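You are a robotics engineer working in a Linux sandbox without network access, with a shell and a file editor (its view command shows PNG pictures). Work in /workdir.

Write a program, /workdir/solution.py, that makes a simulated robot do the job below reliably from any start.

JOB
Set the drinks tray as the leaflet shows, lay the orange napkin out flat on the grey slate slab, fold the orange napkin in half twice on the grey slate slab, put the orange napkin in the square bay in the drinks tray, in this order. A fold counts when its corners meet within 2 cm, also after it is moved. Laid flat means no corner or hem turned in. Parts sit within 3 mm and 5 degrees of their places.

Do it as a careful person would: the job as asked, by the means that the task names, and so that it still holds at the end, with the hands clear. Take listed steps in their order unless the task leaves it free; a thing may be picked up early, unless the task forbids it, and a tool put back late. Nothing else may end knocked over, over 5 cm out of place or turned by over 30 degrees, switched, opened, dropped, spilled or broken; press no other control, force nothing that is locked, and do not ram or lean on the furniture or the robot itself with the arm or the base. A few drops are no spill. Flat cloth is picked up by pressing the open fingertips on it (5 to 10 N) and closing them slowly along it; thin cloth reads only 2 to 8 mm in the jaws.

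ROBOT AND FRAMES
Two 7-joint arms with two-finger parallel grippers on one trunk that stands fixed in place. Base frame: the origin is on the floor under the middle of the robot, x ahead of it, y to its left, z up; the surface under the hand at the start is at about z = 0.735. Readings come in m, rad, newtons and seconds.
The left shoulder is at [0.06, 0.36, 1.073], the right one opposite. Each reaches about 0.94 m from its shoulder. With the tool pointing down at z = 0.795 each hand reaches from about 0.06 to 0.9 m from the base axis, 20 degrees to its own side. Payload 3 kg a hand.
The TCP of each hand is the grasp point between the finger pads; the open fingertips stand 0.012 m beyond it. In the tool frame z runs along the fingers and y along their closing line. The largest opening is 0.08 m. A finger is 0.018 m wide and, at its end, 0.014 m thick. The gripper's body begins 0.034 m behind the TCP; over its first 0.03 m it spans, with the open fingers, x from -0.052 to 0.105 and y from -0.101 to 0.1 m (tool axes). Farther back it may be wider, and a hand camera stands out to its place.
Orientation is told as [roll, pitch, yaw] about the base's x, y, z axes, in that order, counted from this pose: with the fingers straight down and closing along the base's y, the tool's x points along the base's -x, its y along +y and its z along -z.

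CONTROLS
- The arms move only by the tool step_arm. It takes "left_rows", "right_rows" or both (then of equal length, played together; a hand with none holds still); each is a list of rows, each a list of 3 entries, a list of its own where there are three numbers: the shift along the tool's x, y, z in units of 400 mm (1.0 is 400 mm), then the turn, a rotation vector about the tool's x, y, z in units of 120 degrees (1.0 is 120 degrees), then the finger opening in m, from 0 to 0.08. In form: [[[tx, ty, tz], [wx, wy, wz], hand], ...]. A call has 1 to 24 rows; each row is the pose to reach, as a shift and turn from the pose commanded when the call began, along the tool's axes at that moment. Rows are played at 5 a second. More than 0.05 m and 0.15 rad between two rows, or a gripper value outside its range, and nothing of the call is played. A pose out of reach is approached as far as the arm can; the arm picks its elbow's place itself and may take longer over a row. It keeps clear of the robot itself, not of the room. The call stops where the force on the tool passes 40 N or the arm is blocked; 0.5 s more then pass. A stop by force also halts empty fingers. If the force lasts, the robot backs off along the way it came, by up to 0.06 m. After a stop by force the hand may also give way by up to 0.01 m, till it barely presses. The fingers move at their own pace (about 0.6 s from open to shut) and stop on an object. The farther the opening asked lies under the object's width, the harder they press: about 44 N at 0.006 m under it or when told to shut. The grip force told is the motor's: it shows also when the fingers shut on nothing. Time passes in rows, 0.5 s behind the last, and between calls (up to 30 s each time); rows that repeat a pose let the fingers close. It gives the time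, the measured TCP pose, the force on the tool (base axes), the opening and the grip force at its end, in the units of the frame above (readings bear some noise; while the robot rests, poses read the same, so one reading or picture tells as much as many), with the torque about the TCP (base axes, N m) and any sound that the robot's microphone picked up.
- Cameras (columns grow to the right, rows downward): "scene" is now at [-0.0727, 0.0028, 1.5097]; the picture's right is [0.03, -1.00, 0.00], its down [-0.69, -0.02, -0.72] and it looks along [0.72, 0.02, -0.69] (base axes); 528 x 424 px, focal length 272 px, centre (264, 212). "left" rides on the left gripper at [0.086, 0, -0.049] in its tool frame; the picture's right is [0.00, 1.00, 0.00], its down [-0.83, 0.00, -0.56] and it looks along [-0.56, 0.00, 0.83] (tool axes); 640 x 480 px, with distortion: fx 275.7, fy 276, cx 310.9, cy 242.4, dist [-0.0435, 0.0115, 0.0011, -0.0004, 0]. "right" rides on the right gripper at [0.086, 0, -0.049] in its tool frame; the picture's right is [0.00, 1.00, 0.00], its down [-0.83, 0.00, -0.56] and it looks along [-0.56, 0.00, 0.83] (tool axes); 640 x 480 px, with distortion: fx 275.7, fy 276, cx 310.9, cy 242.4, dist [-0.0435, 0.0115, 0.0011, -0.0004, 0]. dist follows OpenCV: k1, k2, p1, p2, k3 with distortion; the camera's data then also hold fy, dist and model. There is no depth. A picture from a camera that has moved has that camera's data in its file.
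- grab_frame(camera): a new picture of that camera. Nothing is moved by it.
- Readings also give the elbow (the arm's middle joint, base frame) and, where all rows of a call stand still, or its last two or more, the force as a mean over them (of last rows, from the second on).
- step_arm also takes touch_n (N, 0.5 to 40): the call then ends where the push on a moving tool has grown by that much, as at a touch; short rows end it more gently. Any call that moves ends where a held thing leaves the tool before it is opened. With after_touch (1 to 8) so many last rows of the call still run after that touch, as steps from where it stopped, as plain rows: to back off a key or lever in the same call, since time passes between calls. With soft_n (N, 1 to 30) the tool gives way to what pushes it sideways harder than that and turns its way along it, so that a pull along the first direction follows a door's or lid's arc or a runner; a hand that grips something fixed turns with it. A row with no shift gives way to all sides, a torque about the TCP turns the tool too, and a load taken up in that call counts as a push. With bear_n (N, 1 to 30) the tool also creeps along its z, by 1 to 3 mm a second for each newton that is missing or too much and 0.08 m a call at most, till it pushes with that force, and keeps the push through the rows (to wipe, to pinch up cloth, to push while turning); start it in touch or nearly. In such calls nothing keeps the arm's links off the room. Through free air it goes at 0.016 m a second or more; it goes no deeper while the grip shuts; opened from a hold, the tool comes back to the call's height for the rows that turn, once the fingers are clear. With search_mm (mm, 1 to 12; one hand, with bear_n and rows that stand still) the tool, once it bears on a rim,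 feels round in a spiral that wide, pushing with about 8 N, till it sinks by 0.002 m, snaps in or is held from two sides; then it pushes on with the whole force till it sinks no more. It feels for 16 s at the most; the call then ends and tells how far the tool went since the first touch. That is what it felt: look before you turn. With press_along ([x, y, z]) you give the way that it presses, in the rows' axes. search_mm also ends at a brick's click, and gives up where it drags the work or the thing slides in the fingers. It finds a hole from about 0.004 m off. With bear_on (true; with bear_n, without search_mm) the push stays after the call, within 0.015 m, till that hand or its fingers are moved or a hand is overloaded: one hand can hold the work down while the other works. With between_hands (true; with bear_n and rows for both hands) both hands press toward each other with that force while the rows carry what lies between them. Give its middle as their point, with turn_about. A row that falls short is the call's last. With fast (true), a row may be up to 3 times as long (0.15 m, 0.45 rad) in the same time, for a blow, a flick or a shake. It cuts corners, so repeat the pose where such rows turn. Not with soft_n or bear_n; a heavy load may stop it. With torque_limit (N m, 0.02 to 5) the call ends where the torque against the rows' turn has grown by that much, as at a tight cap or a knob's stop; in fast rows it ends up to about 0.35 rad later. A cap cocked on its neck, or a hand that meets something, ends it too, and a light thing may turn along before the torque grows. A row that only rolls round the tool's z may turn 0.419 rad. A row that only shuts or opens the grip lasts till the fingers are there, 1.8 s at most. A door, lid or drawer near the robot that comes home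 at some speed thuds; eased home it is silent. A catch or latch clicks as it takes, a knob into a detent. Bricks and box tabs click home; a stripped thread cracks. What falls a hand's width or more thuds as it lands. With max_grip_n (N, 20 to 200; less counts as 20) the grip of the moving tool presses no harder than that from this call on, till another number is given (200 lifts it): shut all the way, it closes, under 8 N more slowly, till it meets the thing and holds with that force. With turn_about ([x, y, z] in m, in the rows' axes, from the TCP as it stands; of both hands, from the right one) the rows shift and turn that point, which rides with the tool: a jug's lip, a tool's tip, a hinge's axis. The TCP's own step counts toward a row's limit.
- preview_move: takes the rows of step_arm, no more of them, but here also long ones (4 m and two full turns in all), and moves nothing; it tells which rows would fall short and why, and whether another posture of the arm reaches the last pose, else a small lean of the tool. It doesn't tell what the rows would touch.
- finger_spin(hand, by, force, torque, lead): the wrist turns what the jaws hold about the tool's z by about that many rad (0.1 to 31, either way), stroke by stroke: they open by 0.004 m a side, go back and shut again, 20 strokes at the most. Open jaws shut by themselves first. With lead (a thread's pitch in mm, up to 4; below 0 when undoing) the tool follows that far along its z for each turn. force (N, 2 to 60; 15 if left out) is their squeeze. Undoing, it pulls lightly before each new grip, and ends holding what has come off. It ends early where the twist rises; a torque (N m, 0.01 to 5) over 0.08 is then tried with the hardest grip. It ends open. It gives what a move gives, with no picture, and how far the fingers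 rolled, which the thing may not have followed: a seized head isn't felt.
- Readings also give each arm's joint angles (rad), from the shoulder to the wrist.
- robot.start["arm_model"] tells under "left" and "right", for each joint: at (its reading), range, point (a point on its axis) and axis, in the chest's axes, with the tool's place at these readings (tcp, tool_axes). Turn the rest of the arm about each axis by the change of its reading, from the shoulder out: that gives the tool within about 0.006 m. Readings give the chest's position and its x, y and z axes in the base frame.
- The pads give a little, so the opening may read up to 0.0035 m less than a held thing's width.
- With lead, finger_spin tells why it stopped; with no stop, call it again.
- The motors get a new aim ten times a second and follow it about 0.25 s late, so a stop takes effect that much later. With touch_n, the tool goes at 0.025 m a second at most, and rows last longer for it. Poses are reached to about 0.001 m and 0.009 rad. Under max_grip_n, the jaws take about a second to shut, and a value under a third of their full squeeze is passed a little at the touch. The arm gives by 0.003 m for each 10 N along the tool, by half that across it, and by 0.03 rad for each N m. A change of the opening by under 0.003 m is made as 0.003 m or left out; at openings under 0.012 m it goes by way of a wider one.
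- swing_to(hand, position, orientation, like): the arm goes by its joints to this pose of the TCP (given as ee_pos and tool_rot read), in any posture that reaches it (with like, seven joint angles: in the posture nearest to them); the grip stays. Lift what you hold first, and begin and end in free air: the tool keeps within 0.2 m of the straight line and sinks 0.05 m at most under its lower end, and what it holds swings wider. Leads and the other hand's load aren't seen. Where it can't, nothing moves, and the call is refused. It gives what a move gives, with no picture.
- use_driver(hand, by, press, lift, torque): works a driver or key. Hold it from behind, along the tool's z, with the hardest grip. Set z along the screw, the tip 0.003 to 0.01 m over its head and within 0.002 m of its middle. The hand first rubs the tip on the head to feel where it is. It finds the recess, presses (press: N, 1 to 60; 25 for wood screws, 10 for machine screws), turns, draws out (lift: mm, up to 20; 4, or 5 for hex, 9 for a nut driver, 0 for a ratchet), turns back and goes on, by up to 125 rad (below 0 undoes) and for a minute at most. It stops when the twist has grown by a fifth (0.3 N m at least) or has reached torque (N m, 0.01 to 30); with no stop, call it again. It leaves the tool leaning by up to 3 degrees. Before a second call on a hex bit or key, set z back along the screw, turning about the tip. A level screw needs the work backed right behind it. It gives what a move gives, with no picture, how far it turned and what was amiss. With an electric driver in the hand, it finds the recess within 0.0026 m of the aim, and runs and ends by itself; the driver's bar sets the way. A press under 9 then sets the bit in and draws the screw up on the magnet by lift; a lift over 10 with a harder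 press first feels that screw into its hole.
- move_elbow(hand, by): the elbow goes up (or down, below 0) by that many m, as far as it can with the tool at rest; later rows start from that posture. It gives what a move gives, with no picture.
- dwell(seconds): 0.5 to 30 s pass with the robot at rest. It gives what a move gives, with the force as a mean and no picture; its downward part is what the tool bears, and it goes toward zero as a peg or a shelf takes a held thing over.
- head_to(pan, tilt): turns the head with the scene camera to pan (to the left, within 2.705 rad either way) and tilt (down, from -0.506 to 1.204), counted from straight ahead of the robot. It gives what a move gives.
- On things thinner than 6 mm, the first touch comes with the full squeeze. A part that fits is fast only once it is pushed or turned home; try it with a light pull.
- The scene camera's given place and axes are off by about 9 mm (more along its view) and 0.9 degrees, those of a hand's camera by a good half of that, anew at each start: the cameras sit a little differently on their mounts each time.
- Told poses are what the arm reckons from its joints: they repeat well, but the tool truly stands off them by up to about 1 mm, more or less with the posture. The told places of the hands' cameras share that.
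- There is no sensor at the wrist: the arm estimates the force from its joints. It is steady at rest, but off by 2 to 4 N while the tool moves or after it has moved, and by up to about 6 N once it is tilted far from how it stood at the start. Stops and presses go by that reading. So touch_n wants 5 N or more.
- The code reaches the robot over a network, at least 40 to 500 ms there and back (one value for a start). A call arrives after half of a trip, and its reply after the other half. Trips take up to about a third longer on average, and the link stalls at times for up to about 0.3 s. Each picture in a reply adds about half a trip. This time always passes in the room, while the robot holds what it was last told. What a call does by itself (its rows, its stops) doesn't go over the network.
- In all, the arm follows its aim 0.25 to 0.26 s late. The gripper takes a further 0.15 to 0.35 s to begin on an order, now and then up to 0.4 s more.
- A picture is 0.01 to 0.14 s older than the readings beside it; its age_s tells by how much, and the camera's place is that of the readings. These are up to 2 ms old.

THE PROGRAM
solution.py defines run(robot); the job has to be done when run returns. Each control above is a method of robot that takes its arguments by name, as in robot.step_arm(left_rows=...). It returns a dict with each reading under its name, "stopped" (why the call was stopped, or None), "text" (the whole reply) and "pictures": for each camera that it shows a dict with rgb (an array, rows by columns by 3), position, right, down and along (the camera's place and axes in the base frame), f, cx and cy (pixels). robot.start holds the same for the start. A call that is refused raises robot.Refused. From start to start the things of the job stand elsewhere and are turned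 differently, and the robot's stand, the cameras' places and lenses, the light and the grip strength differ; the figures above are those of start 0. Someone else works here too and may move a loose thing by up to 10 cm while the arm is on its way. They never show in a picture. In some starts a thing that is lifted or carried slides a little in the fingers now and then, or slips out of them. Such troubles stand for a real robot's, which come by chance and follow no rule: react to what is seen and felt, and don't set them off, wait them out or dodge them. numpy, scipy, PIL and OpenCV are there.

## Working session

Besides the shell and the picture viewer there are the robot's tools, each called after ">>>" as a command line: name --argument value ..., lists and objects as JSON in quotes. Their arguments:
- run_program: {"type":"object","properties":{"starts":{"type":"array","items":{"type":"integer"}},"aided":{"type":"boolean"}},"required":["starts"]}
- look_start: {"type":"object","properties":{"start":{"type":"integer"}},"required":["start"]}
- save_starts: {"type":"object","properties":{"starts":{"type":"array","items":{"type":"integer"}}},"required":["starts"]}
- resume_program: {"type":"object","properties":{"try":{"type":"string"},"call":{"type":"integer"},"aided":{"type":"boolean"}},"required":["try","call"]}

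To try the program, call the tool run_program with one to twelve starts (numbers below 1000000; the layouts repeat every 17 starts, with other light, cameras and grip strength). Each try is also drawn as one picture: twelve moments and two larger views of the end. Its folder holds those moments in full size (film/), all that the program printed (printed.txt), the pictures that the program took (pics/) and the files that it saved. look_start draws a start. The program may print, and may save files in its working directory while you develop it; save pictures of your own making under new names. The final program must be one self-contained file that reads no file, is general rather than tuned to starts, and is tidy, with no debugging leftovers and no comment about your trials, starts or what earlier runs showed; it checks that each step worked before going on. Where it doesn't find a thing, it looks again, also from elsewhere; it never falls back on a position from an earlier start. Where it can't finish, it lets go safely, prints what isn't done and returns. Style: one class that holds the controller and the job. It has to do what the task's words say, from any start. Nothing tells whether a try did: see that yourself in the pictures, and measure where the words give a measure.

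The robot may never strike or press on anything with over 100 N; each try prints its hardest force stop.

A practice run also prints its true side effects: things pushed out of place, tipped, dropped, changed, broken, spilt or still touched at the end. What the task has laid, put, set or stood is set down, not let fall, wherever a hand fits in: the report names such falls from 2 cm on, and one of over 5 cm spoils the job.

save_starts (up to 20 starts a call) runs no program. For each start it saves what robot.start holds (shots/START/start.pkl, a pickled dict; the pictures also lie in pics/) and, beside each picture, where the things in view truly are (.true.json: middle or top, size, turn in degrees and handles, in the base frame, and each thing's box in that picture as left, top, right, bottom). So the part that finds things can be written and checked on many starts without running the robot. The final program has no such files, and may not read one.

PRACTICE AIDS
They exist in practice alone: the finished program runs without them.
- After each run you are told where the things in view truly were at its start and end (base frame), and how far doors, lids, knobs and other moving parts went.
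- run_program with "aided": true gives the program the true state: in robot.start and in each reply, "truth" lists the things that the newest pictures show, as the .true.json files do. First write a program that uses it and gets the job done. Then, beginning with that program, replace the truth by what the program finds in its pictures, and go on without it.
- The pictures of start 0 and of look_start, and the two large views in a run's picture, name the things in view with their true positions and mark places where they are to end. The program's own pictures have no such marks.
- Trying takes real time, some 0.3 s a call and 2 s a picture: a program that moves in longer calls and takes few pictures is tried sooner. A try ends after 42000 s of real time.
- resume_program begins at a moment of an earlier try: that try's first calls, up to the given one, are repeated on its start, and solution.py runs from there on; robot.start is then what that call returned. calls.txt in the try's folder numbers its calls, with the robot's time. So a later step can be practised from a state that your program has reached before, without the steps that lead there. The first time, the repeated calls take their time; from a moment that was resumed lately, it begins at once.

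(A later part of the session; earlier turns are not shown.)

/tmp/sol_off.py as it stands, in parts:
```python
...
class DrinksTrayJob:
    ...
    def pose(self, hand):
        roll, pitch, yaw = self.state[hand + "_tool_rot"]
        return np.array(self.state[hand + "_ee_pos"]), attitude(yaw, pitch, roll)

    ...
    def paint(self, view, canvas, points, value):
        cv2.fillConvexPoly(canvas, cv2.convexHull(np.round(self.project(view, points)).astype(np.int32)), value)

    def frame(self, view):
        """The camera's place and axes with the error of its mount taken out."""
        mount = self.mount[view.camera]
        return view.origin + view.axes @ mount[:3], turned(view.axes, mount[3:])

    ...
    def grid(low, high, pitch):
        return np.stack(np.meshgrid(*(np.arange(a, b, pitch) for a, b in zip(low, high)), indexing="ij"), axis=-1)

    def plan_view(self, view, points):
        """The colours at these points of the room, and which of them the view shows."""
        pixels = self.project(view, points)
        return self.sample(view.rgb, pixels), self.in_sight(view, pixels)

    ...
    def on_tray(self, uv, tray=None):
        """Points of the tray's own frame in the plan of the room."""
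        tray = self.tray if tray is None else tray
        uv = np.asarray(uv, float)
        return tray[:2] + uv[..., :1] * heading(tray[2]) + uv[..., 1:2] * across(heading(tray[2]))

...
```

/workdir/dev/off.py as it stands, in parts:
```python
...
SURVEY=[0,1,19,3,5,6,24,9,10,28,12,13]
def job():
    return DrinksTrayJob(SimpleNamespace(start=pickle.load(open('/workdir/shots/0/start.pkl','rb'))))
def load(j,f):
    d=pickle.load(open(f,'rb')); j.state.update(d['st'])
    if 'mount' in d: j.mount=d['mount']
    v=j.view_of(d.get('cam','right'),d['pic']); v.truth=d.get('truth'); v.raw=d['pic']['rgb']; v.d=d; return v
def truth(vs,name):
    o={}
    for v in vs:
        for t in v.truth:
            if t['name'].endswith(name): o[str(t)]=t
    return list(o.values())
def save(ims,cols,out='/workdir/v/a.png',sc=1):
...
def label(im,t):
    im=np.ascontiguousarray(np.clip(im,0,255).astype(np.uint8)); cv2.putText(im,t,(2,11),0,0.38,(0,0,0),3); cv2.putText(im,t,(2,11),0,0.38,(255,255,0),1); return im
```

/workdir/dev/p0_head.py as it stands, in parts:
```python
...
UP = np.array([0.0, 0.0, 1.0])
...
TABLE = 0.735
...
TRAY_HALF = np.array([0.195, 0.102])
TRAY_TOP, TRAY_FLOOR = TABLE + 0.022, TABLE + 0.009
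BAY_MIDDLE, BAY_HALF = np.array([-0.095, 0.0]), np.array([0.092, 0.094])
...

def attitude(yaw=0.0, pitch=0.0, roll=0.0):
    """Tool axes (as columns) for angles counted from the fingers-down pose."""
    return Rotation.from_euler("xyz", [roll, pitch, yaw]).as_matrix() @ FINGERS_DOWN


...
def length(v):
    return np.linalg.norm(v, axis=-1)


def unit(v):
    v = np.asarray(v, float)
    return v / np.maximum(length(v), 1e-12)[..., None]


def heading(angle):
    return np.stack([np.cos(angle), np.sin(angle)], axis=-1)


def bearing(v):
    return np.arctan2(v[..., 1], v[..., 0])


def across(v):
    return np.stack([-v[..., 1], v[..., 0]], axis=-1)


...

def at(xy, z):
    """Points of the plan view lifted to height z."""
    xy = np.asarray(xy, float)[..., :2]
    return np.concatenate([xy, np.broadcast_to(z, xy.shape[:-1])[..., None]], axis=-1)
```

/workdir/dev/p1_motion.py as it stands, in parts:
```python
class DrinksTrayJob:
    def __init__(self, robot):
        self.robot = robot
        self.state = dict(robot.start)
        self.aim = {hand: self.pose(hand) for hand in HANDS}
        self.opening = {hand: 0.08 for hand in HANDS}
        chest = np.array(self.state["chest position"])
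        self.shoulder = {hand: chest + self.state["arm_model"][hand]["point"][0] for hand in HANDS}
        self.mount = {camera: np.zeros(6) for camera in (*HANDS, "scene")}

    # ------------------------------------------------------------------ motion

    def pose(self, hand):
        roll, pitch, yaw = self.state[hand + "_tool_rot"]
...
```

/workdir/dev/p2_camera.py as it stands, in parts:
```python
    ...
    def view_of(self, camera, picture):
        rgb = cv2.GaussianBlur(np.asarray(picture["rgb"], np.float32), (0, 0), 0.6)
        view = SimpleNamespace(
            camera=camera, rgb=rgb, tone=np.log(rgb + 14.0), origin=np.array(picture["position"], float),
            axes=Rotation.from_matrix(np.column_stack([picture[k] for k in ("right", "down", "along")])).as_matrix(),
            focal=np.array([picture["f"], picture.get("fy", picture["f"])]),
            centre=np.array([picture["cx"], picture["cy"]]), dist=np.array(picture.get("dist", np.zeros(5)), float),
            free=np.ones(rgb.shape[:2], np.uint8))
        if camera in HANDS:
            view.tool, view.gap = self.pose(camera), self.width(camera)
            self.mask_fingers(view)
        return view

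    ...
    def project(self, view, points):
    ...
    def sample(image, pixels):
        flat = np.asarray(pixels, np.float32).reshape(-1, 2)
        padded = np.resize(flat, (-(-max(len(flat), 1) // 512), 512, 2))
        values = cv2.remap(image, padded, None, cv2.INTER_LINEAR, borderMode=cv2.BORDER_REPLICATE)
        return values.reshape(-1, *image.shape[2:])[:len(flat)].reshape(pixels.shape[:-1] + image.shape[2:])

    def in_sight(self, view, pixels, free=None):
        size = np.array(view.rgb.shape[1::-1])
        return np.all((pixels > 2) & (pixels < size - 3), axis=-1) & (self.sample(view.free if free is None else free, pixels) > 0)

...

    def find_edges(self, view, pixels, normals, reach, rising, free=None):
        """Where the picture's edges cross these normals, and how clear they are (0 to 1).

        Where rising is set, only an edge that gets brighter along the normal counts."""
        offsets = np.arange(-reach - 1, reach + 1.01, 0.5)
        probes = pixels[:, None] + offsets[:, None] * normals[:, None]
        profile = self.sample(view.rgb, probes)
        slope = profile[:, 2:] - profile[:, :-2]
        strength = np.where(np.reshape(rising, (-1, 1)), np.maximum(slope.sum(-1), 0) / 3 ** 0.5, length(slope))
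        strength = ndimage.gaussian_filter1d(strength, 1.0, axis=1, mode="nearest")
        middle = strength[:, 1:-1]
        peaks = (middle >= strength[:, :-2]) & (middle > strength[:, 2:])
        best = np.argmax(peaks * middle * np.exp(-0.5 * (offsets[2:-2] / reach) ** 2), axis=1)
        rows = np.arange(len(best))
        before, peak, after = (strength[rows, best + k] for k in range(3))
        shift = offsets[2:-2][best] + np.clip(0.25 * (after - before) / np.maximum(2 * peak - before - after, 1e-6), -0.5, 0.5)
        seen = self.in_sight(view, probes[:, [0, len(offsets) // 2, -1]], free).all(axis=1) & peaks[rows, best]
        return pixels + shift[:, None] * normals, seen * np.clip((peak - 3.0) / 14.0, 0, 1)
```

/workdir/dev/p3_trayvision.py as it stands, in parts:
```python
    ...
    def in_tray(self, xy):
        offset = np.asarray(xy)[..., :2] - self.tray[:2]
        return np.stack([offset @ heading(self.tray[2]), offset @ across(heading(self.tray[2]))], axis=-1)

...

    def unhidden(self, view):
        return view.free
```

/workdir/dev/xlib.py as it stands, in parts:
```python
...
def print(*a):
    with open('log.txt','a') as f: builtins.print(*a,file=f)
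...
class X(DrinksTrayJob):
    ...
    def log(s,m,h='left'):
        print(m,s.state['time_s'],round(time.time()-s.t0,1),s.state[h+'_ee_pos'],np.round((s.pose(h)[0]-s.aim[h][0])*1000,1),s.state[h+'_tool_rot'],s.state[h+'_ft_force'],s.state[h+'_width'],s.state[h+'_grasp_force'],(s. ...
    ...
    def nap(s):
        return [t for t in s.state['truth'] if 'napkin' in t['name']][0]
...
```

View /workdir/v/a.png

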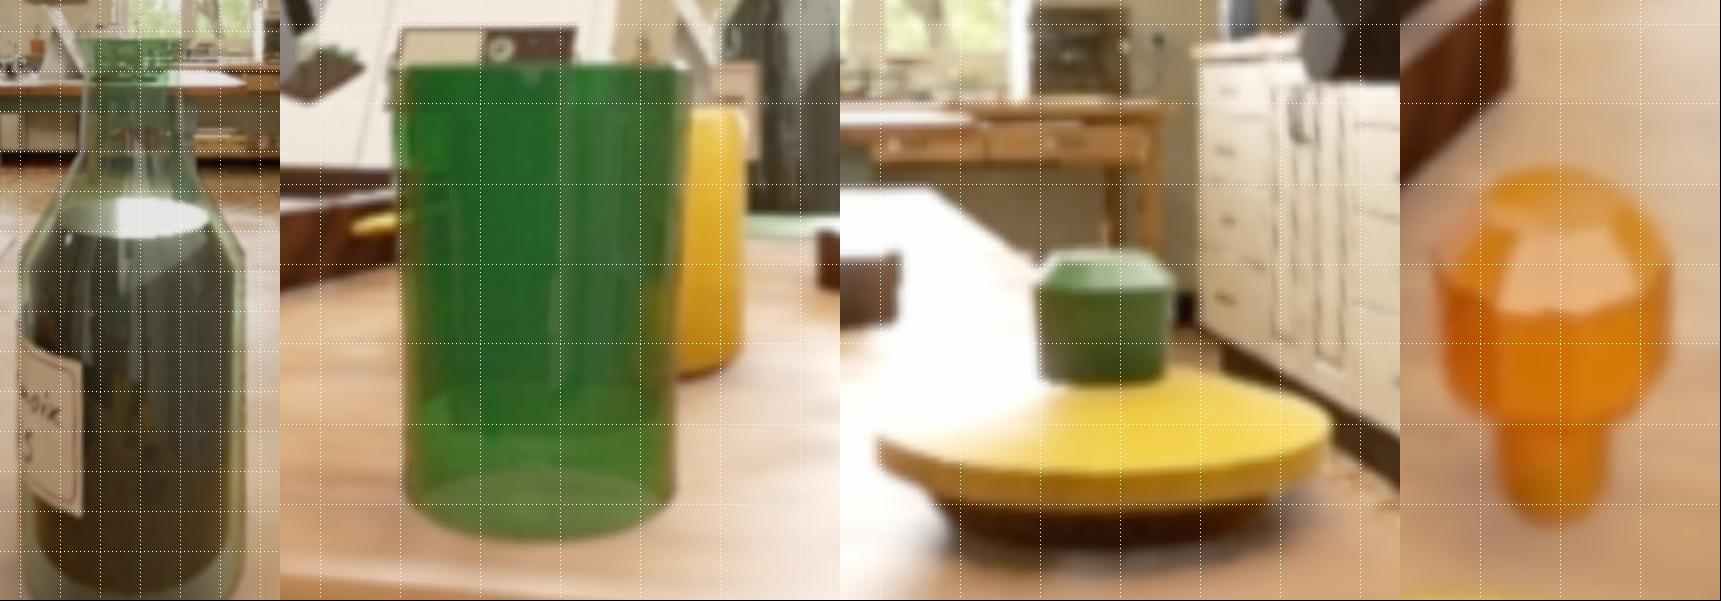

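```bash
cd /workdir; python3 - <<'E'
s=open('/workdir/dev/p0_head.py').read()
s=s.replace("\n\ndef attitude","""
# The parts are round: (radius, height) from the foot up.
PROFILES = {kind: np.array(profile) / 1000 for kind, profile in {
    "decanter": [(26.5, 0), (28, 3), (28, 76), (13.8, 100), (13.8, 121), (15.2, 123), (15.2, 128)],
    "stopper": [(6, 0), (7.5, 4), (7.5, 15), (11, 15.5), (14.5, 21), (14.5, 31), (9, 37)],
    "pot": [(26.5, 0), (28, 3), (28, 46.5), (27, 48)],
    "lid": [(20.5, 0), (23, 4.8), (27.8, 5), (27.8, 9), (7.8, 16), (8.5, 28), (6, 31)],
    "glass": [(16.8, 0), (18.7, 54)],
    "ring": [(19, 0), (19, 16)]}.items()}


def attitude""",1)
open('/workdir/dev/p0_head.py','w').write(s)
E
cat > dev/p4_partvision.py <<'E'
    # --------------------------------------------------------- seeing the parts

    @staticmethod
    def part(kind, foot, axis=UP):
        return SimpleNamespace(kind=kind, foot=np.array(foot, float), axis=np.array(axis, float), seated=False)

    @staticmethod
    def to_room(part, local):
        """Points of a part's own frame (z along its axis) in the room."""
        swing = np.cross(UP, part.axis)
        lean = unit(swing) * np.arctan2(length(swing), part.axis[2])
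        return part.foot + local @ Rotation.from_rotvec(lean).as_matrix().T

    def paint_part(self, view, canvas, part, value, grow=0.0):
        circle = heading(np.linspace(0, 2 * np.pi, 24, endpoint=False))
        hoops = self.to_room(part, np.array([at((r + grow) * circle, z) for r, z in PROFILES[part.kind]]))
        origin, axes = self.frame(view)
        if ((hoops - origin) @ axes[:, 2]).min() > 0.01:
            for k in range(len(hoops) - 1):
                self.paint(view, canvas, hoops[k:k + 2].reshape(-1, 3), value)

E
cat >> dev/off.py <<'E'
NAMES={'decanter':'decanter','stopper':'glass stopper','pot':'olive pot','lid':'pot lid','glass':'liqueur glass','ring':'stopper ring'}
def trueparts(j,vs):
    return [j.part(k,[*t['centre'][:2],t['foot_top_z'][0]]) for k,n in NAMES.items() for t in truth(vs,n)]
def survey(s):
    cal=pickle.load(open('/workdir/dev/cal.pkl','rb'))
    j=job(); j.mount=cal[s][0]; j.tray=cal[s][1]['right']
    vs=[load(j,f) for f in sorted(glob.glob(f'/workdir/runs/006_start{s}/*.pkl'))]
    return j,vs
E
cat > /tmp/c.py <<'E'
exec(open('/workdir/dev/off.py').read())
D={}
rng=np.random.default_rng(0)
for s in SURVEY:
    j,vs=survey(s); P=trueparts(j,vs); sl=np.array(truth(vs,'slab')[0]['top']) if truth(vs,'slab') else None; nap=np.array(truth(vs,'napkin')[0]['centre'])
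    for cam,V in (('r',vs[:5]),('l',vs[5:])):
      W=[]
      for v in V:
        c,ok=j.plan_view(v,at(j.on_tray(j.grid(BAY_MIDDLE-0.05,BAY_MIDDLE+0.05,0.004)),TRAY_FLOOR))
        if ok.sum()>50: W.append(np.median(c[ok],0))
      w=np.log(np.median(W,0)+14); w-=w.mean()
      if cam=='r': print(s,np.round(W).astype(int).tolist())
      for v in V:
        lab=np.zeros(v.free.shape,np.uint8); o=j.frame(v)[0]
        j.paint(v,lab,at([[0.51,-0.3],[0.66,-0.3],[0.66,0.0],[0.51,0.0]],TABLE),20)
        j.paint(v,lab,at([[0.3,-0.3],[0.47,-0.3],[0.47,0.0],[0.3,0.0]],TABLE),21) if o[0]<0.6 else 0
        j.paint(v,lab,at(j.on_tray([[0,-.1],[0,.1],[.19,.1],[.19,-.1]]),TRAY_TOP),22)
        if v is vs[8] and sl is not None:
            j.paint(v,lab,at(sl[:2]+np.array([[.13,-.08],[.16,-.08],[.16,.15],[.13,.15]]),TABLE),23)
            j.paint(v,lab,at(nap[:2]+0.04*heading(np.arange(6.)),0.76),24)
        for k,p in sorted(enumerate(P),key=lambda a:-length(a[1].foot-o)): j.paint_part(v,lab,p,k+1)
        for k,n in [(k+1,p.kind) for k,p in enumerate(P)]+[(20,'wood'),(21,'floor'),(22,'tray'),(23,'slab'),(24,'napkin')]:
            m=cv2.erode((lab==k).astype(np.uint8),np.ones((3,3)))&v.free
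            x=v.tone[m>0]-w
            if len(x): D.setdefault(n,[]).append(x[rng.integers(0,len(x),300)])
ims=[]
for n,x in D.items():
    x=np.concatenate(x); a=x[:,0]-x[:,1]; b=x[:,1]-x[:,2]
    H=np.histogram2d(b,a,bins=[150,150],range=[[-0.5,2.5],[-1.2,1.8]])[0]
    im=cv2.resize(np.dstack([np.log1p(H)/np.log1p(H.max())*255]*3),None,fx=2,fy=2,interpolation=0)
    im[50::50,::3]=(255,0,0); im[::3,20::50]=(255,0,0); im[50,:]=(0,255,0); im[:,120]=(0,255,0)
    ims.append(label(im,n))
save(ims,4)
E
python3 /tmp/c.py
```

```text
0 [[202, 188, 165], [223, 207, 182], [201, 186, 159], [201, 187, 162], [183, 170, 147]]
1 [[254, 254, 254], [233, 227, 216], [221, 215, 206], [249, 242, 229], [215, 210, 201]]
19 [[230, 221, 202], [222, 214, 197], [214, 203, 179], [230, 221, 202], [212, 201, 178]]
3 [[173, 170, 159], [163, 160, 148], [167, 164, 153], [174, 170, 157], [168, 166, 155]]
5 [[217, 218, 210], [206, 207, 199], [216, 216, 206], [219, 220, 210], [205, 206, 197]]
6 [[207, 190, 165], [225, 206, 179], [231, 211, 181], [218, 198, 169], [238, 218, 188]]
24 [[221, 207, 184], [224, 209, 183], [241, 226, 200], [238, 222, 193], [244, 229, 203]]
9 [[206, 192, 169], [194, 182, 161], [197, 183, 158], [180, 166, 142], [180, 166, 142]]
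10 [[247, 240, 218], [216, 209, 188], [221, 214, 193], [226, 218, 193], [216, 210, 190]]
28 [[176, 176, 160], [170, 170, 153], [179, 179, 162], [177, 176, 157], [174, 173, 157]]
12 [[194, 201, 184], [225, 233, 214], [193, 200, 181], [168, 172, 150], [172, 176, 155]]
13 [[240, 232, 212], [209, 203, 186], [210, 201, 179], [220, 212, 193], [224, 215, 194]]
```

View /workdir/v/a.png

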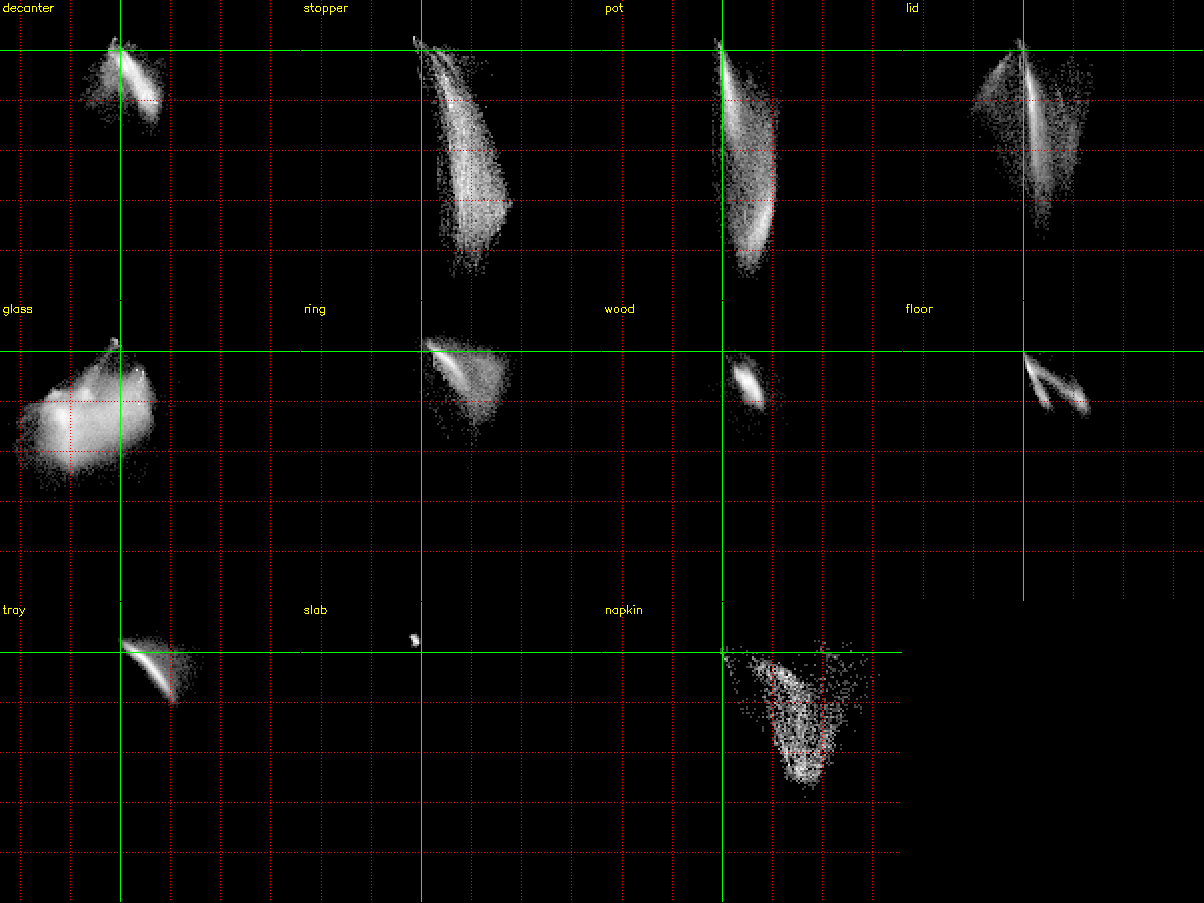

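```bash
cd /workdir; python3 - <<'E'
s=open('/workdir/dev/p0_head.py').read()
s=s.replace('''    "ring": [(19, 0), (19, 16)]}.items()}
''','''    "ring": [(19, 0), (19, 16)]}.items()}
# What shows through the walls of the clear ones.
INSIDES = {"decanter": np.array([(24.8, 5), (24.8, 74), (18.5, 84)]) / 1000, "glass": np.array([(13.8, 10), (16.4, 52)]) / 1000}
''')
s=s.replace('''def at(xy''','''def ramp(value, low, high):
    return np.clip((value - low) / (high - low), 0.0, 1.0)


def at(xy''')
open('/workdir/dev/p0_head.py','w').write(s)
s=open('/workdir/dev/p1_motion.py').read()
s=s.replace('''"scene")}
''','''"scene")}
        self.white = {camera: np.array([210.0, 203.0, 183.0]) for camera in self.mount}
        self.tray = None
        self.parts = []
''',1)
open('/workdir/dev/p1_motion.py','w').write(s)
s=open('/workdir/dev/p2_camera.py').read()
i=s.index("    def find_edges")
s=s[:i].replace(" tone=np.log(rgb + 14.0),","")+'''    def tones(self, view, rgb=None):
        """Redness, yellowness and lightness, each as a logarithm and counted from the bay's lining."""
        tone = np.log(((view.rgb if rgb is None else rgb) + 14.0) / (self.white[view.camera] + 14.0).astype(np.float32))
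        return tone[..., 0] - tone[..., 1], tone[..., 1] - tone[..., 2], np.maximum(tone[..., 0], tone[..., 1])

    def edge_strength(self, view, pixels, normals, offsets, rising=False):
        """How sharply the colour changes along each normal; where rising is set, only getting brighter counts."""
        probes = pixels[:, None] + offsets[:, None] * normals[:, None]
        profile = sum(self.sample(view.rgb, probes + k * across(normals)[:, None]) for k in (-1, 0, 1)) / 3
        slope = 2 * ndimage.gaussian_filter1d(profile, 1.1, axis=1, order=1, mode="nearest")
        return np.where(np.reshape(rising, (-1, 1)), np.maximum(slope.sum(-1), 0) / 3 ** 0.5, length(slope))

    def find_edges(self, view, pixels, normals, reach, rising=False, free=None):
        """Where the picture's edges cross these normals, and how clear they are (0 to 1)."""
        offsets = np.arange(-reach - 2, reach + 2.01, 0.5)
        strength = self.edge_strength(view, pixels, normals, offsets, rising)[:, 3:-3]
        middle, offsets = strength[:, 1:-1], offsets[4:-4]
        peaks = (middle >= strength[:, :-2]) & (middle > strength[:, 2:])
        best = np.argmax(peaks * middle * np.exp(-0.5 * (offsets / reach) ** 2), axis=1)
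        rows = np.arange(len(best))
        before, peak, after = (strength[rows, best + k] for k in range(3))
        shift = offsets[best] + np.clip(0.25 * (after - before) / np.maximum(2 * peak - before - after, 1e-6), -0.5, 0.5)
        seen = np.all([self.in_sight(view, pixels + k * (reach + 1) * normals, free) for k in (-1, 0, 1)], axis=0)
        return pixels + shift[:, None] * normals, seen * peaks[rows, best] * ramp(peak, 3.0, 17.0)

'''
open('/workdir/dev/p2_camera.py','w').write(s)
s=open('/workdir/dev/p3_trayvision.py').read()
i=s.index("    def unhidden")
s=s[:i]+'''    def balance_colours(self, views):
        lining = at(self.on_tray(self.grid(BAY_MIDDLE - 0.05, BAY_MIDDLE + 0.05, 0.004)), TRAY_FLOOR)
        shades = [np.median(colours[seen], axis=0) for colours, seen in (self.plan_view(v, lining) for v in views) if seen.sum() > 50]
        self.white[views[0].camera] = np.median([shade for shade in shades if shade.max() < 245] or shades, axis=0)

'''
open('/workdir/dev/p3_trayvision.py','w').write(s)
s=open('/workdir/dev/off.py').read()
s=s.replace("    return j,vs\n","    j.balance_colours(vs[:5]); j.balance_colours(vs[5:8])\n    return j,vs\n")
open('/workdir/dev/off.py','w').write(s)
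E
cat >> dev/p4_partvision.py <<'E'
    def unhidden(self, view, subject=None):
        """The pixels where no hand and no known part stands in front of the subject (the tray if there is none)."""
        free, eye = view.free.copy(), self.frame(view)[0]
        for part in self.parts:
            if subject is None:
                self.paint_part(view, free, part, 0, 0.002)
            elif part is not subject and length((part.foot - subject.foot)[:2]) > 0.02:
                if length((part.foot - eye)[:2]) < length((subject.foot - eye)[:2]):
                    self.paint_part(view, free, part, 0, 0.002)
        return free

    def colour_maps(self, view):
        """For each pixel, how much it looks like each of the parts' colours."""
        if not hasattr(view, "maps"):
            red, yellow, light = self.tones(view)
            view.maps = {
                "green": ramp(0.2 * yellow - red, 0.0, 0.15) * ramp(yellow, 0.08, 0.25),
                "yellow": ramp(red, -0.12, -0.02) * np.maximum(ramp(yellow - 2.3 * red, 0.05, 0.2), ramp(yellow - 1.5 * red, 0.2, 0.5)) * ramp(light, -1.3, -0.8),
                "amber": ramp(yellow - 0.6 * red, 0.3, 0.55) * ramp(red - 0.12 * yellow, 0.08, 0.2) * ramp(light, -0.9, -0.5),
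                "dark": ramp(-light, 0.55, 0.95),
                "wine": ramp(red - 0.8 * yellow, 0.12, 0.02) * np.maximum(ramp(-light, 0.5, 0.9), 0.6 * ramp(red, 0.15, 0.08)) * ramp(red, -0.3, -0.12),
                "walnut": ramp(red - 0.8 * yellow, 0.04, 0.14) * ramp(-light, 0.35, 0.75)}
        return view.maps

    def votes(self, views, kind, places, pitch):
        """How well a part of this kind standing at each place accounts for the colours in the views."""
        score = np.zeros(places.shape[:2])
        for colour, height, inner, outer, weight in MARKS[kind]:
            total, count = np.zeros_like(score), np.zeros_like(score)
            for view in views:
                pixels = self.project(view, at(places, TABLE + height))
                seen = self.in_sight(view, pixels)
                total += seen * np.sqrt(self.sample(self.colour_maps(view)[colour], pixels))
                count += seen
            shared = (total / np.maximum(count, 1)) ** 2
            reach = int(outer / pitch) + 1
            radius = pitch * length(self.grid((-reach, -reach), (reach + 1, reach + 1), 1))
            band = ((radius >= inner) & (radius <= outer)).astype(float)
            known = np.minimum(count, min(len(views), 2)) / min(len(views), 2)
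            score += weight * cv2.filter2D(shared * known, -1, band / band.sum(), borderType=cv2.BORDER_CONSTANT)
        return score

    def outline(self, view, part):
        """Points on the part's outline in its own frame, their pixels and their outward normals there."""
        axes = self.to_room(part, np.eye(3)) - part.foot
        eye = axes @ (self.frame(view)[0] - part.foot)
        spacing = 2.5 * length(eye) / view.focal[0]
        points, tangents = [], []
        for profile in filter(np.any, (PROFILES[part.kind], INSIDES.get(part.kind))):
            spots, ways = [], []
            for r, z in profile:
                circle = heading(np.arange(0, 2 * np.pi, spacing / r))
                spots.append(at(r * circle, z))
                ways.append(at(across(circle), 0.0))
            for (r0, z0), (r1, z1) in zip(profile[:-1], profile[1:]):
                grazing = (r0 + (r1 - r0) / (z1 - z0) * (eye[2] - z0)) / max(length(eye[:2]), 1e-6)
                for side in (-1, 1) if abs(grazing) < 1 else ():
                    out = heading(bearing(eye) + side * np.arccos(grazing))
                    low, way = at(r0 * out, z0), at((r1 - r0) * out, z1 - z0)
                    count = int(length(np.cross(way, unit(eye))) / spacing)
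                    spots.append(low + (np.arange(count)[:, None] + 0.5) / max(count, 1) * way)
                    ways.append(np.tile(unit(way), (count, 1)))
            spots, ways = np.concatenate(spots), np.concatenate(ways)
            levels = np.union1d(profile[:, 1], np.arange(profile[0, 1], profile[-1, 1], 0.001))
            share = (levels - eye[2]) / (spots[:, 2:] - eye[2] + 1e-9)
            passing = length(eye[:2] + share[..., None] * (spots[:, None, :2] - eye[:2]))
            clear = np.max(np.interp(levels, profile[:, 1], profile[:, 0]) - passing, axis=1) < 0.0001
            points.append(spots[clear])
            tangents.append(ways[clear])
        points, tangents = np.concatenate(points), np.concatenate(tangents)
        pixels, ahead, outside = (self.project(view, self.to_room(part, p))
                                  for p in (points, points + 0.001 * tangents, points * [1.05, 1.05, 1]))
        normals = across(unit(ahead - pixels))
        return points, pixels, normals * np.sign(np.sum(normals * (outside - pixels), axis=1))[:, None]

    def shifted(self, part, freedoms, amounts):
        """The part moved by these amounts along its freedoms: rows of a shift of its foot and a change of its axis."""
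        change = np.asarray(amounts) @ freedoms
        return self.part(part.kind, part.foot + change[:3], unit(part.axis + change[3:]))

    def outline_terms(self, view, free, part, freedoms, above):
        points, pixels, normals = self.outline(view, part)
        keep = self.in_sight(view, pixels, free) & (points[:, 2] >= above)
        points, pixels, normals = points[keep], pixels[keep], normals[keep]
        slopes = [np.sum((self.project(view, self.to_room(self.shifted(part, freedoms, 1e-4 * e), points)) - pixels) * normals, axis=1) / 1e-4
                  for e in np.eye(len(freedoms))]
        return pixels, normals, np.array(slopes).T

    def fit_part(self, views, part, span, freedoms=SLIDING, above=0.0):
        """The part moved by up to span along each freedom to where its outline meets the pictures' edges.

        Its quality is the share of the outline that does."""
        masks = [self.unhidden(view, part) for view in views]
        steps = np.linspace(-span, span, 21 if len(freedoms) < 3 else 13)
        trials = np.array(list(itertools.product(steps, repeat=len(freedoms))))
        merit = -1e-3 * length(trials)
        for view, free in zip(views, masks):
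            pixels, normals, slopes = self.outline_terms(view, free, part, freedoms, above)
            if len(pixels):
                moves = np.round(2 * slopes @ trials.T).astype(int)
                most = np.abs(moves).max() + 4
                strength = self.edge_strength(view, pixels, normals, np.arange(-most, most + 1) / 2)
                merit += np.take_along_axis(strength / (strength + 12.0), moves + most, axis=1).sum(axis=0)
        part = self.shifted(part, freedoms, trials[merit.argmax()])
        agree = np.zeros(0)
        for _ in range(3):
            normal, pull, agree = np.eye(len(freedoms)) / 0.002 ** 2, np.zeros(len(freedoms)), np.zeros(0)
            for view, free in zip(views, masks):
                pixels, normals, slopes = self.outline_terms(view, free, part, freedoms, above)
                if len(pixels):
                    found, clear = self.find_edges(view, pixels, normals, 2, free=free)
                    gaps = np.sum((found - pixels) * normals, axis=1)
                    weights = clear / (1 + (gaps / 0.7) ** 2)
                    normal += slopes.T @ (slopes * weights[:, None])
                    pull += slopes.T @ (weights * gaps)
                    agree = np.append(agree, (np.abs(gaps) < 1.3) & (clear > 0.1))
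            part = self.shifted(part, freedoms, np.linalg.solve(normal, pull))
        part.quality = agree.sum() / max(len(agree), 20)
        return part

    def detect(self, views, kind, count, taken):
        """Up to count parts of this kind standing on the table, away from the taken ones."""
        pitch = 0.003
        places = self.grid((0.46, self.tray[1] - 0.56), (1.08, self.tray[1] + 0.42), pitch)
        score = self.votes(views, kind, places, pitch)
        score[np.all(np.abs(self.in_tray(places)) < TRAY_HALF + 0.008, axis=-1)] = 0
        radius = PROFILES[kind][:, 0].max()
        for other in taken:
            if {kind, other.kind} != {"stopper", "ring"}:
                score[length(places - other.foot[:2]) < radius + PROFILES[other.kind][:, 0].max() - 0.006] = 0
        found = []
        while len(found) < count + 2 and score.max() > 0.2:
            best = np.unravel_index(score.argmax(), score.shape)
            part = self.fit_part(views, self.part(kind, at(places[best], TABLE)), 0.007)
            part.vote = score[best]
            found.append(part)
            score[length(places - places[best]) < 1.7 * radius] = 0
        return sorted(found, key=lambda part: -part.vote * part.quality)

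E
python3 - <<'E'
s=open('/workdir/dev/p0_head.py').read()
s=s.replace("\n\ndef attitude","""# What to look for round each part's axis: colour, height, inner and outer radius, weight.
MARKS = {
    "pot": [("yellow", 0.047, 0.0235, 0.028, 0.7), ("dark", 0.047, 0, 0.02, 0.5), ("dark", 0.047, 0.024, 0.028, -0.5), ("yellow", 0.047, 0.034, 0.04, -0.5)],
    "lid": [("yellow", 0.01, 0.012, 0.026, 0.8), ("green", 0.027, 0, 0.006, 0.4), ("green", 0.027, 0.012, 0.017, -0.8), ("yellow", 0.01, 0.033, 0.04, -0.8)],
    "glass": [("green", 0.008, 0, 0.014, 0.6), ("green", 0.045, 0, 0.016, 0.6), ("green", 0.025, 0.025, 0.032, -1.0)],
    "decanter": [("wine", 0.012, 0, 0.023, 0.6), ("wine", 0.07, 0, 0.023, 0.6), ("wine", 0.04, 0.038, 0.05, -1.2)],
    "stopper": [("amber", 0.026, 0, 0.013, 1.2), ("amber", 0.026, 0.019, 0.027, -1.2)],
    "ring": [("walnut", 0.012, 0.008, 0.018, 1.2), ("walnut", 0.012, 0.024, 0.032, -1.5)]}
SLIDING = np.eye(6)[:2]


def attitude""",1)
open('/workdir/dev/p0_head.py','w').write(s)
E
cat > dev/t_det.py <<'E'
exec(open('/workdir/dev/off.py').read())
import time
for s in SURVEY:
    j,vs=survey(s); T=trueparts(j,vs); taken=[]; o=f'{s} '; t0=time.time()
    for k in MARKS:
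        n=6 if k=='glass' else 1
        F=j.detect(vs[:5],k,n,taken); taken+=F[:n]
        e=[min(length((p.foot-t.foot)[:2]) for t in T if t.kind==k)*1e3 for p in F[:n]]
        o+=f"| {k[:3]} {len(e)} e{max(e+[0]):.1f} v{min([p.vote for p in F[:n]]+[9]):.2f} q{min([p.quality for p in F[:n]]+[9]):.2f} "+''.join(f'({p.vote:.2f},{p.quality:.2f})' for p in F[n:n+1])
    print(o,round(time.time()-t0,1))
E
python3 dev/t_det.py
```

```text
0 | pot 1 e1.3 v0.83 q0.93 (0.32,0.36)| lid 1 e1.1 v0.83 q0.65 | gla 6 e2.2 v0.92 q0.70 (0.50,0.31)| dec 1 e1.1 v0.78 q0.75 (0.28,0.35)| sto 1 e0.3 v1.08 q1.00 (0.56,0.43)| rin 1 e0.6 v0.68 q0.95 (0.22,0.38) 2.1
1 | pot 1 e1.6 v0.88 q0.91 (0.33,0.36)| lid 1 e4.0 v0.64 q0.67 (0.21,0.37)| gla 6 e2.2 v0.87 q0.64 | dec 1 e2.3 v0.61 q0.67 (0.33,0.38)| sto 1 e1.8 v0.72 q0.86 (0.67,0.30)| rin 1 e539.7 v0.33 q0.27 (0.32,0.27) 1.7
19 | pot 1 e1.1 v0.86 q0.88 (0.34,0.27)| lid 1 e1.5 v0.89 q0.73 | gla 6 e1.8 v0.73 q0.75 | dec 1 e1.1 v0.89 q0.68 (0.31,0.40)| sto 1 e1.6 v0.86 q0.95 (0.67,0.45)| rin 1 e1.4 v0.89 q0.95 (0.35,0.41) 1.7
3 | pot 1 e0.1 v0.85 q0.84 (0.27,0.39)| lid 1 e1.3 v0.73 q0.63 | gla 6 e1.2 v0.97 q0.67 (0.24,0.36)| dec 1 e0.5 v0.79 q0.65 (0.30,0.35)| sto 1 e1.1 v0.96 q0.88 (0.64,0.35)| rin 1 e481.9 v0.39 q0.20 (0.32,0.18) 1.7
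5 | pot 1 e1.3 v0.83 q0.87 (0.37,0.26)| lid 1 e1.8 v0.73 q0.64 | gla 6 e1.3 v0.86 q0.72 | dec 1 e0.8 v0.87 q0.68 (0.35,0.31)| sto 1 e1.4 v0.96 q0.93 (0.41,0.70)| rin 1 e0.9 v0.62 q0.95 (0.31,0.70) 1.8
6 | pot 1 e0.8 v1.01 q0.91 (0.32,0.31)| lid 1 e1.0 v0.91 q0.55 | gla 6 e0.9 v0.94 q0.68 (0.52,0.23)| dec 1 e1.1 v0.89 q0.70 (0.27,0.29)| sto 1 e1.1 v1.13 q0.89 (0.36,0.68)| rin 1 e423.3 v0.27 q0.36 (0.25,0.38) 2.2
24 | pot 1 e2.2 v0.81 q0.88 (0.35,0.40)| lid 1 e2.9 v0.66 q0.62 (0.24,0.52)| gla 6 e1.9 v0.91 q0.66 | dec 1 e1.4 v0.72 q0.64 (0.27,0.35)| sto 1 e2.2 v0.69 q0.98 (0.65,0.32)| rin 1 e2.2 v0.59 q0.87 (0.28,0.28) 1.7
9 | pot 1 e0.8 v0.94 q0.90 (0.32,0.33)| lid 1 e0.5 v0.83 q0.64 | gla 6 e3.9 v0.50 q0.47 | dec 1 e0.9 v0.70 q0.70 (0.24,0.36)| sto 1 e1.3 v0.71 q0.84 (0.58,0.53)| rin 1 e0.9 v0.80 q0.92 (0.31,0.19) 1.9
10 | pot 1 e2.0 v0.89 q0.92 (0.33,0.42)| lid 1 e2.4 v0.81 q0.71 | gla 6 e1.8 v0.95 q0.70 (0.27,0.56)| dec 1 e1.7 v0.66 q0.70 (0.34,0.30)| sto 1 e2.2 v0.96 q0.95 (0.58,0.25)| rin 1 e2.0 v0.58 q0.94 (0.32,0.38) 2.0
28 | pot 1 e0.2 v0.90 q0.90 (0.36,0.35)| lid 1 e1.0 v0.91 q0.70 | gla 6 e2.1 v0.93 q0.71 (0.35,0.25)| dec 1 e0.4 v0.73 q0.73 (0.30,0.28)| sto 1 e0.7 v1.01 q0.91 (0.51,0.42)| rin 1 e461.9 v0.35 q0.37 (0.27,0.36) 1.7
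12 | pot 1 e1.3 v0.59 q0.77 (0.32,0.38)| lid 1 e1.8 v0.93 q0.77 (0.21,0.32)| gla 6 e1.5 v0.97 q0.69 (0.32,0.36)| dec 1 e1.3 v0.58 q0.65 (0.36,0.16)| sto 1 e1.2 v0.95 q0.88 (0.80,0.33)| rin 1 e1.4 v0.39 q0.74 (0.41,0.45) 1.7
13 | pot 1 e4.8 v0.44 q0.53 (0.37,0.39)| lid 1 e2.0 v0.95 q0.50 | gla 6 e1.6 v0.88 q0.65 | dec 1 e1.1 v0.86 q0.61 (0.39,0.19)| sto 1 e1.4 v0.83 q0.89 (0.64,0.42)| rin 1 e1.0 v0.66 q0.96 (0.38,0.32) 1.6
```

```bash
cd /workdir
cat > /tmp/p.py <<'E'
exec(open('/workdir/dev/off.py').read())
cal=pickle.load(open('/workdir/dev/cal.pkl','rb'))
j=job(); j.mount=cal[0][0]
ims=[]
for f,ax in [('hand0',0),('hand1',1)]:
    v=load(j,f'/workdir/runs/004_start0/{f}.pkl'); p,R=j.pose('left'); sc=0.0005
    print(R.T@(j.frame(v)[0]-p))
    g=j.grid([-0.28,-0.16],[0.02,0.16],sc)
    im,_=j.plan_view(v,p+g[...,:1]*R[:,2]+g[...,1:]*R[:,ax])
    im[::40,::4]=(0,0,255); im[::4,::40]=(0,0,255); im[560,:]=(255,0,0); im[:,320]=(255,0,0)
    ims.append(im)
im=v.rgb.copy(); im[v.free==0]*=[1,.5,.5]; ims.append(im)
save(ims,3)
E
python3 /tmp/p.py
```

```text
[-0.0044 -0.3115 -0.0185]
[-0.3125  0.005  -0.0166]
```

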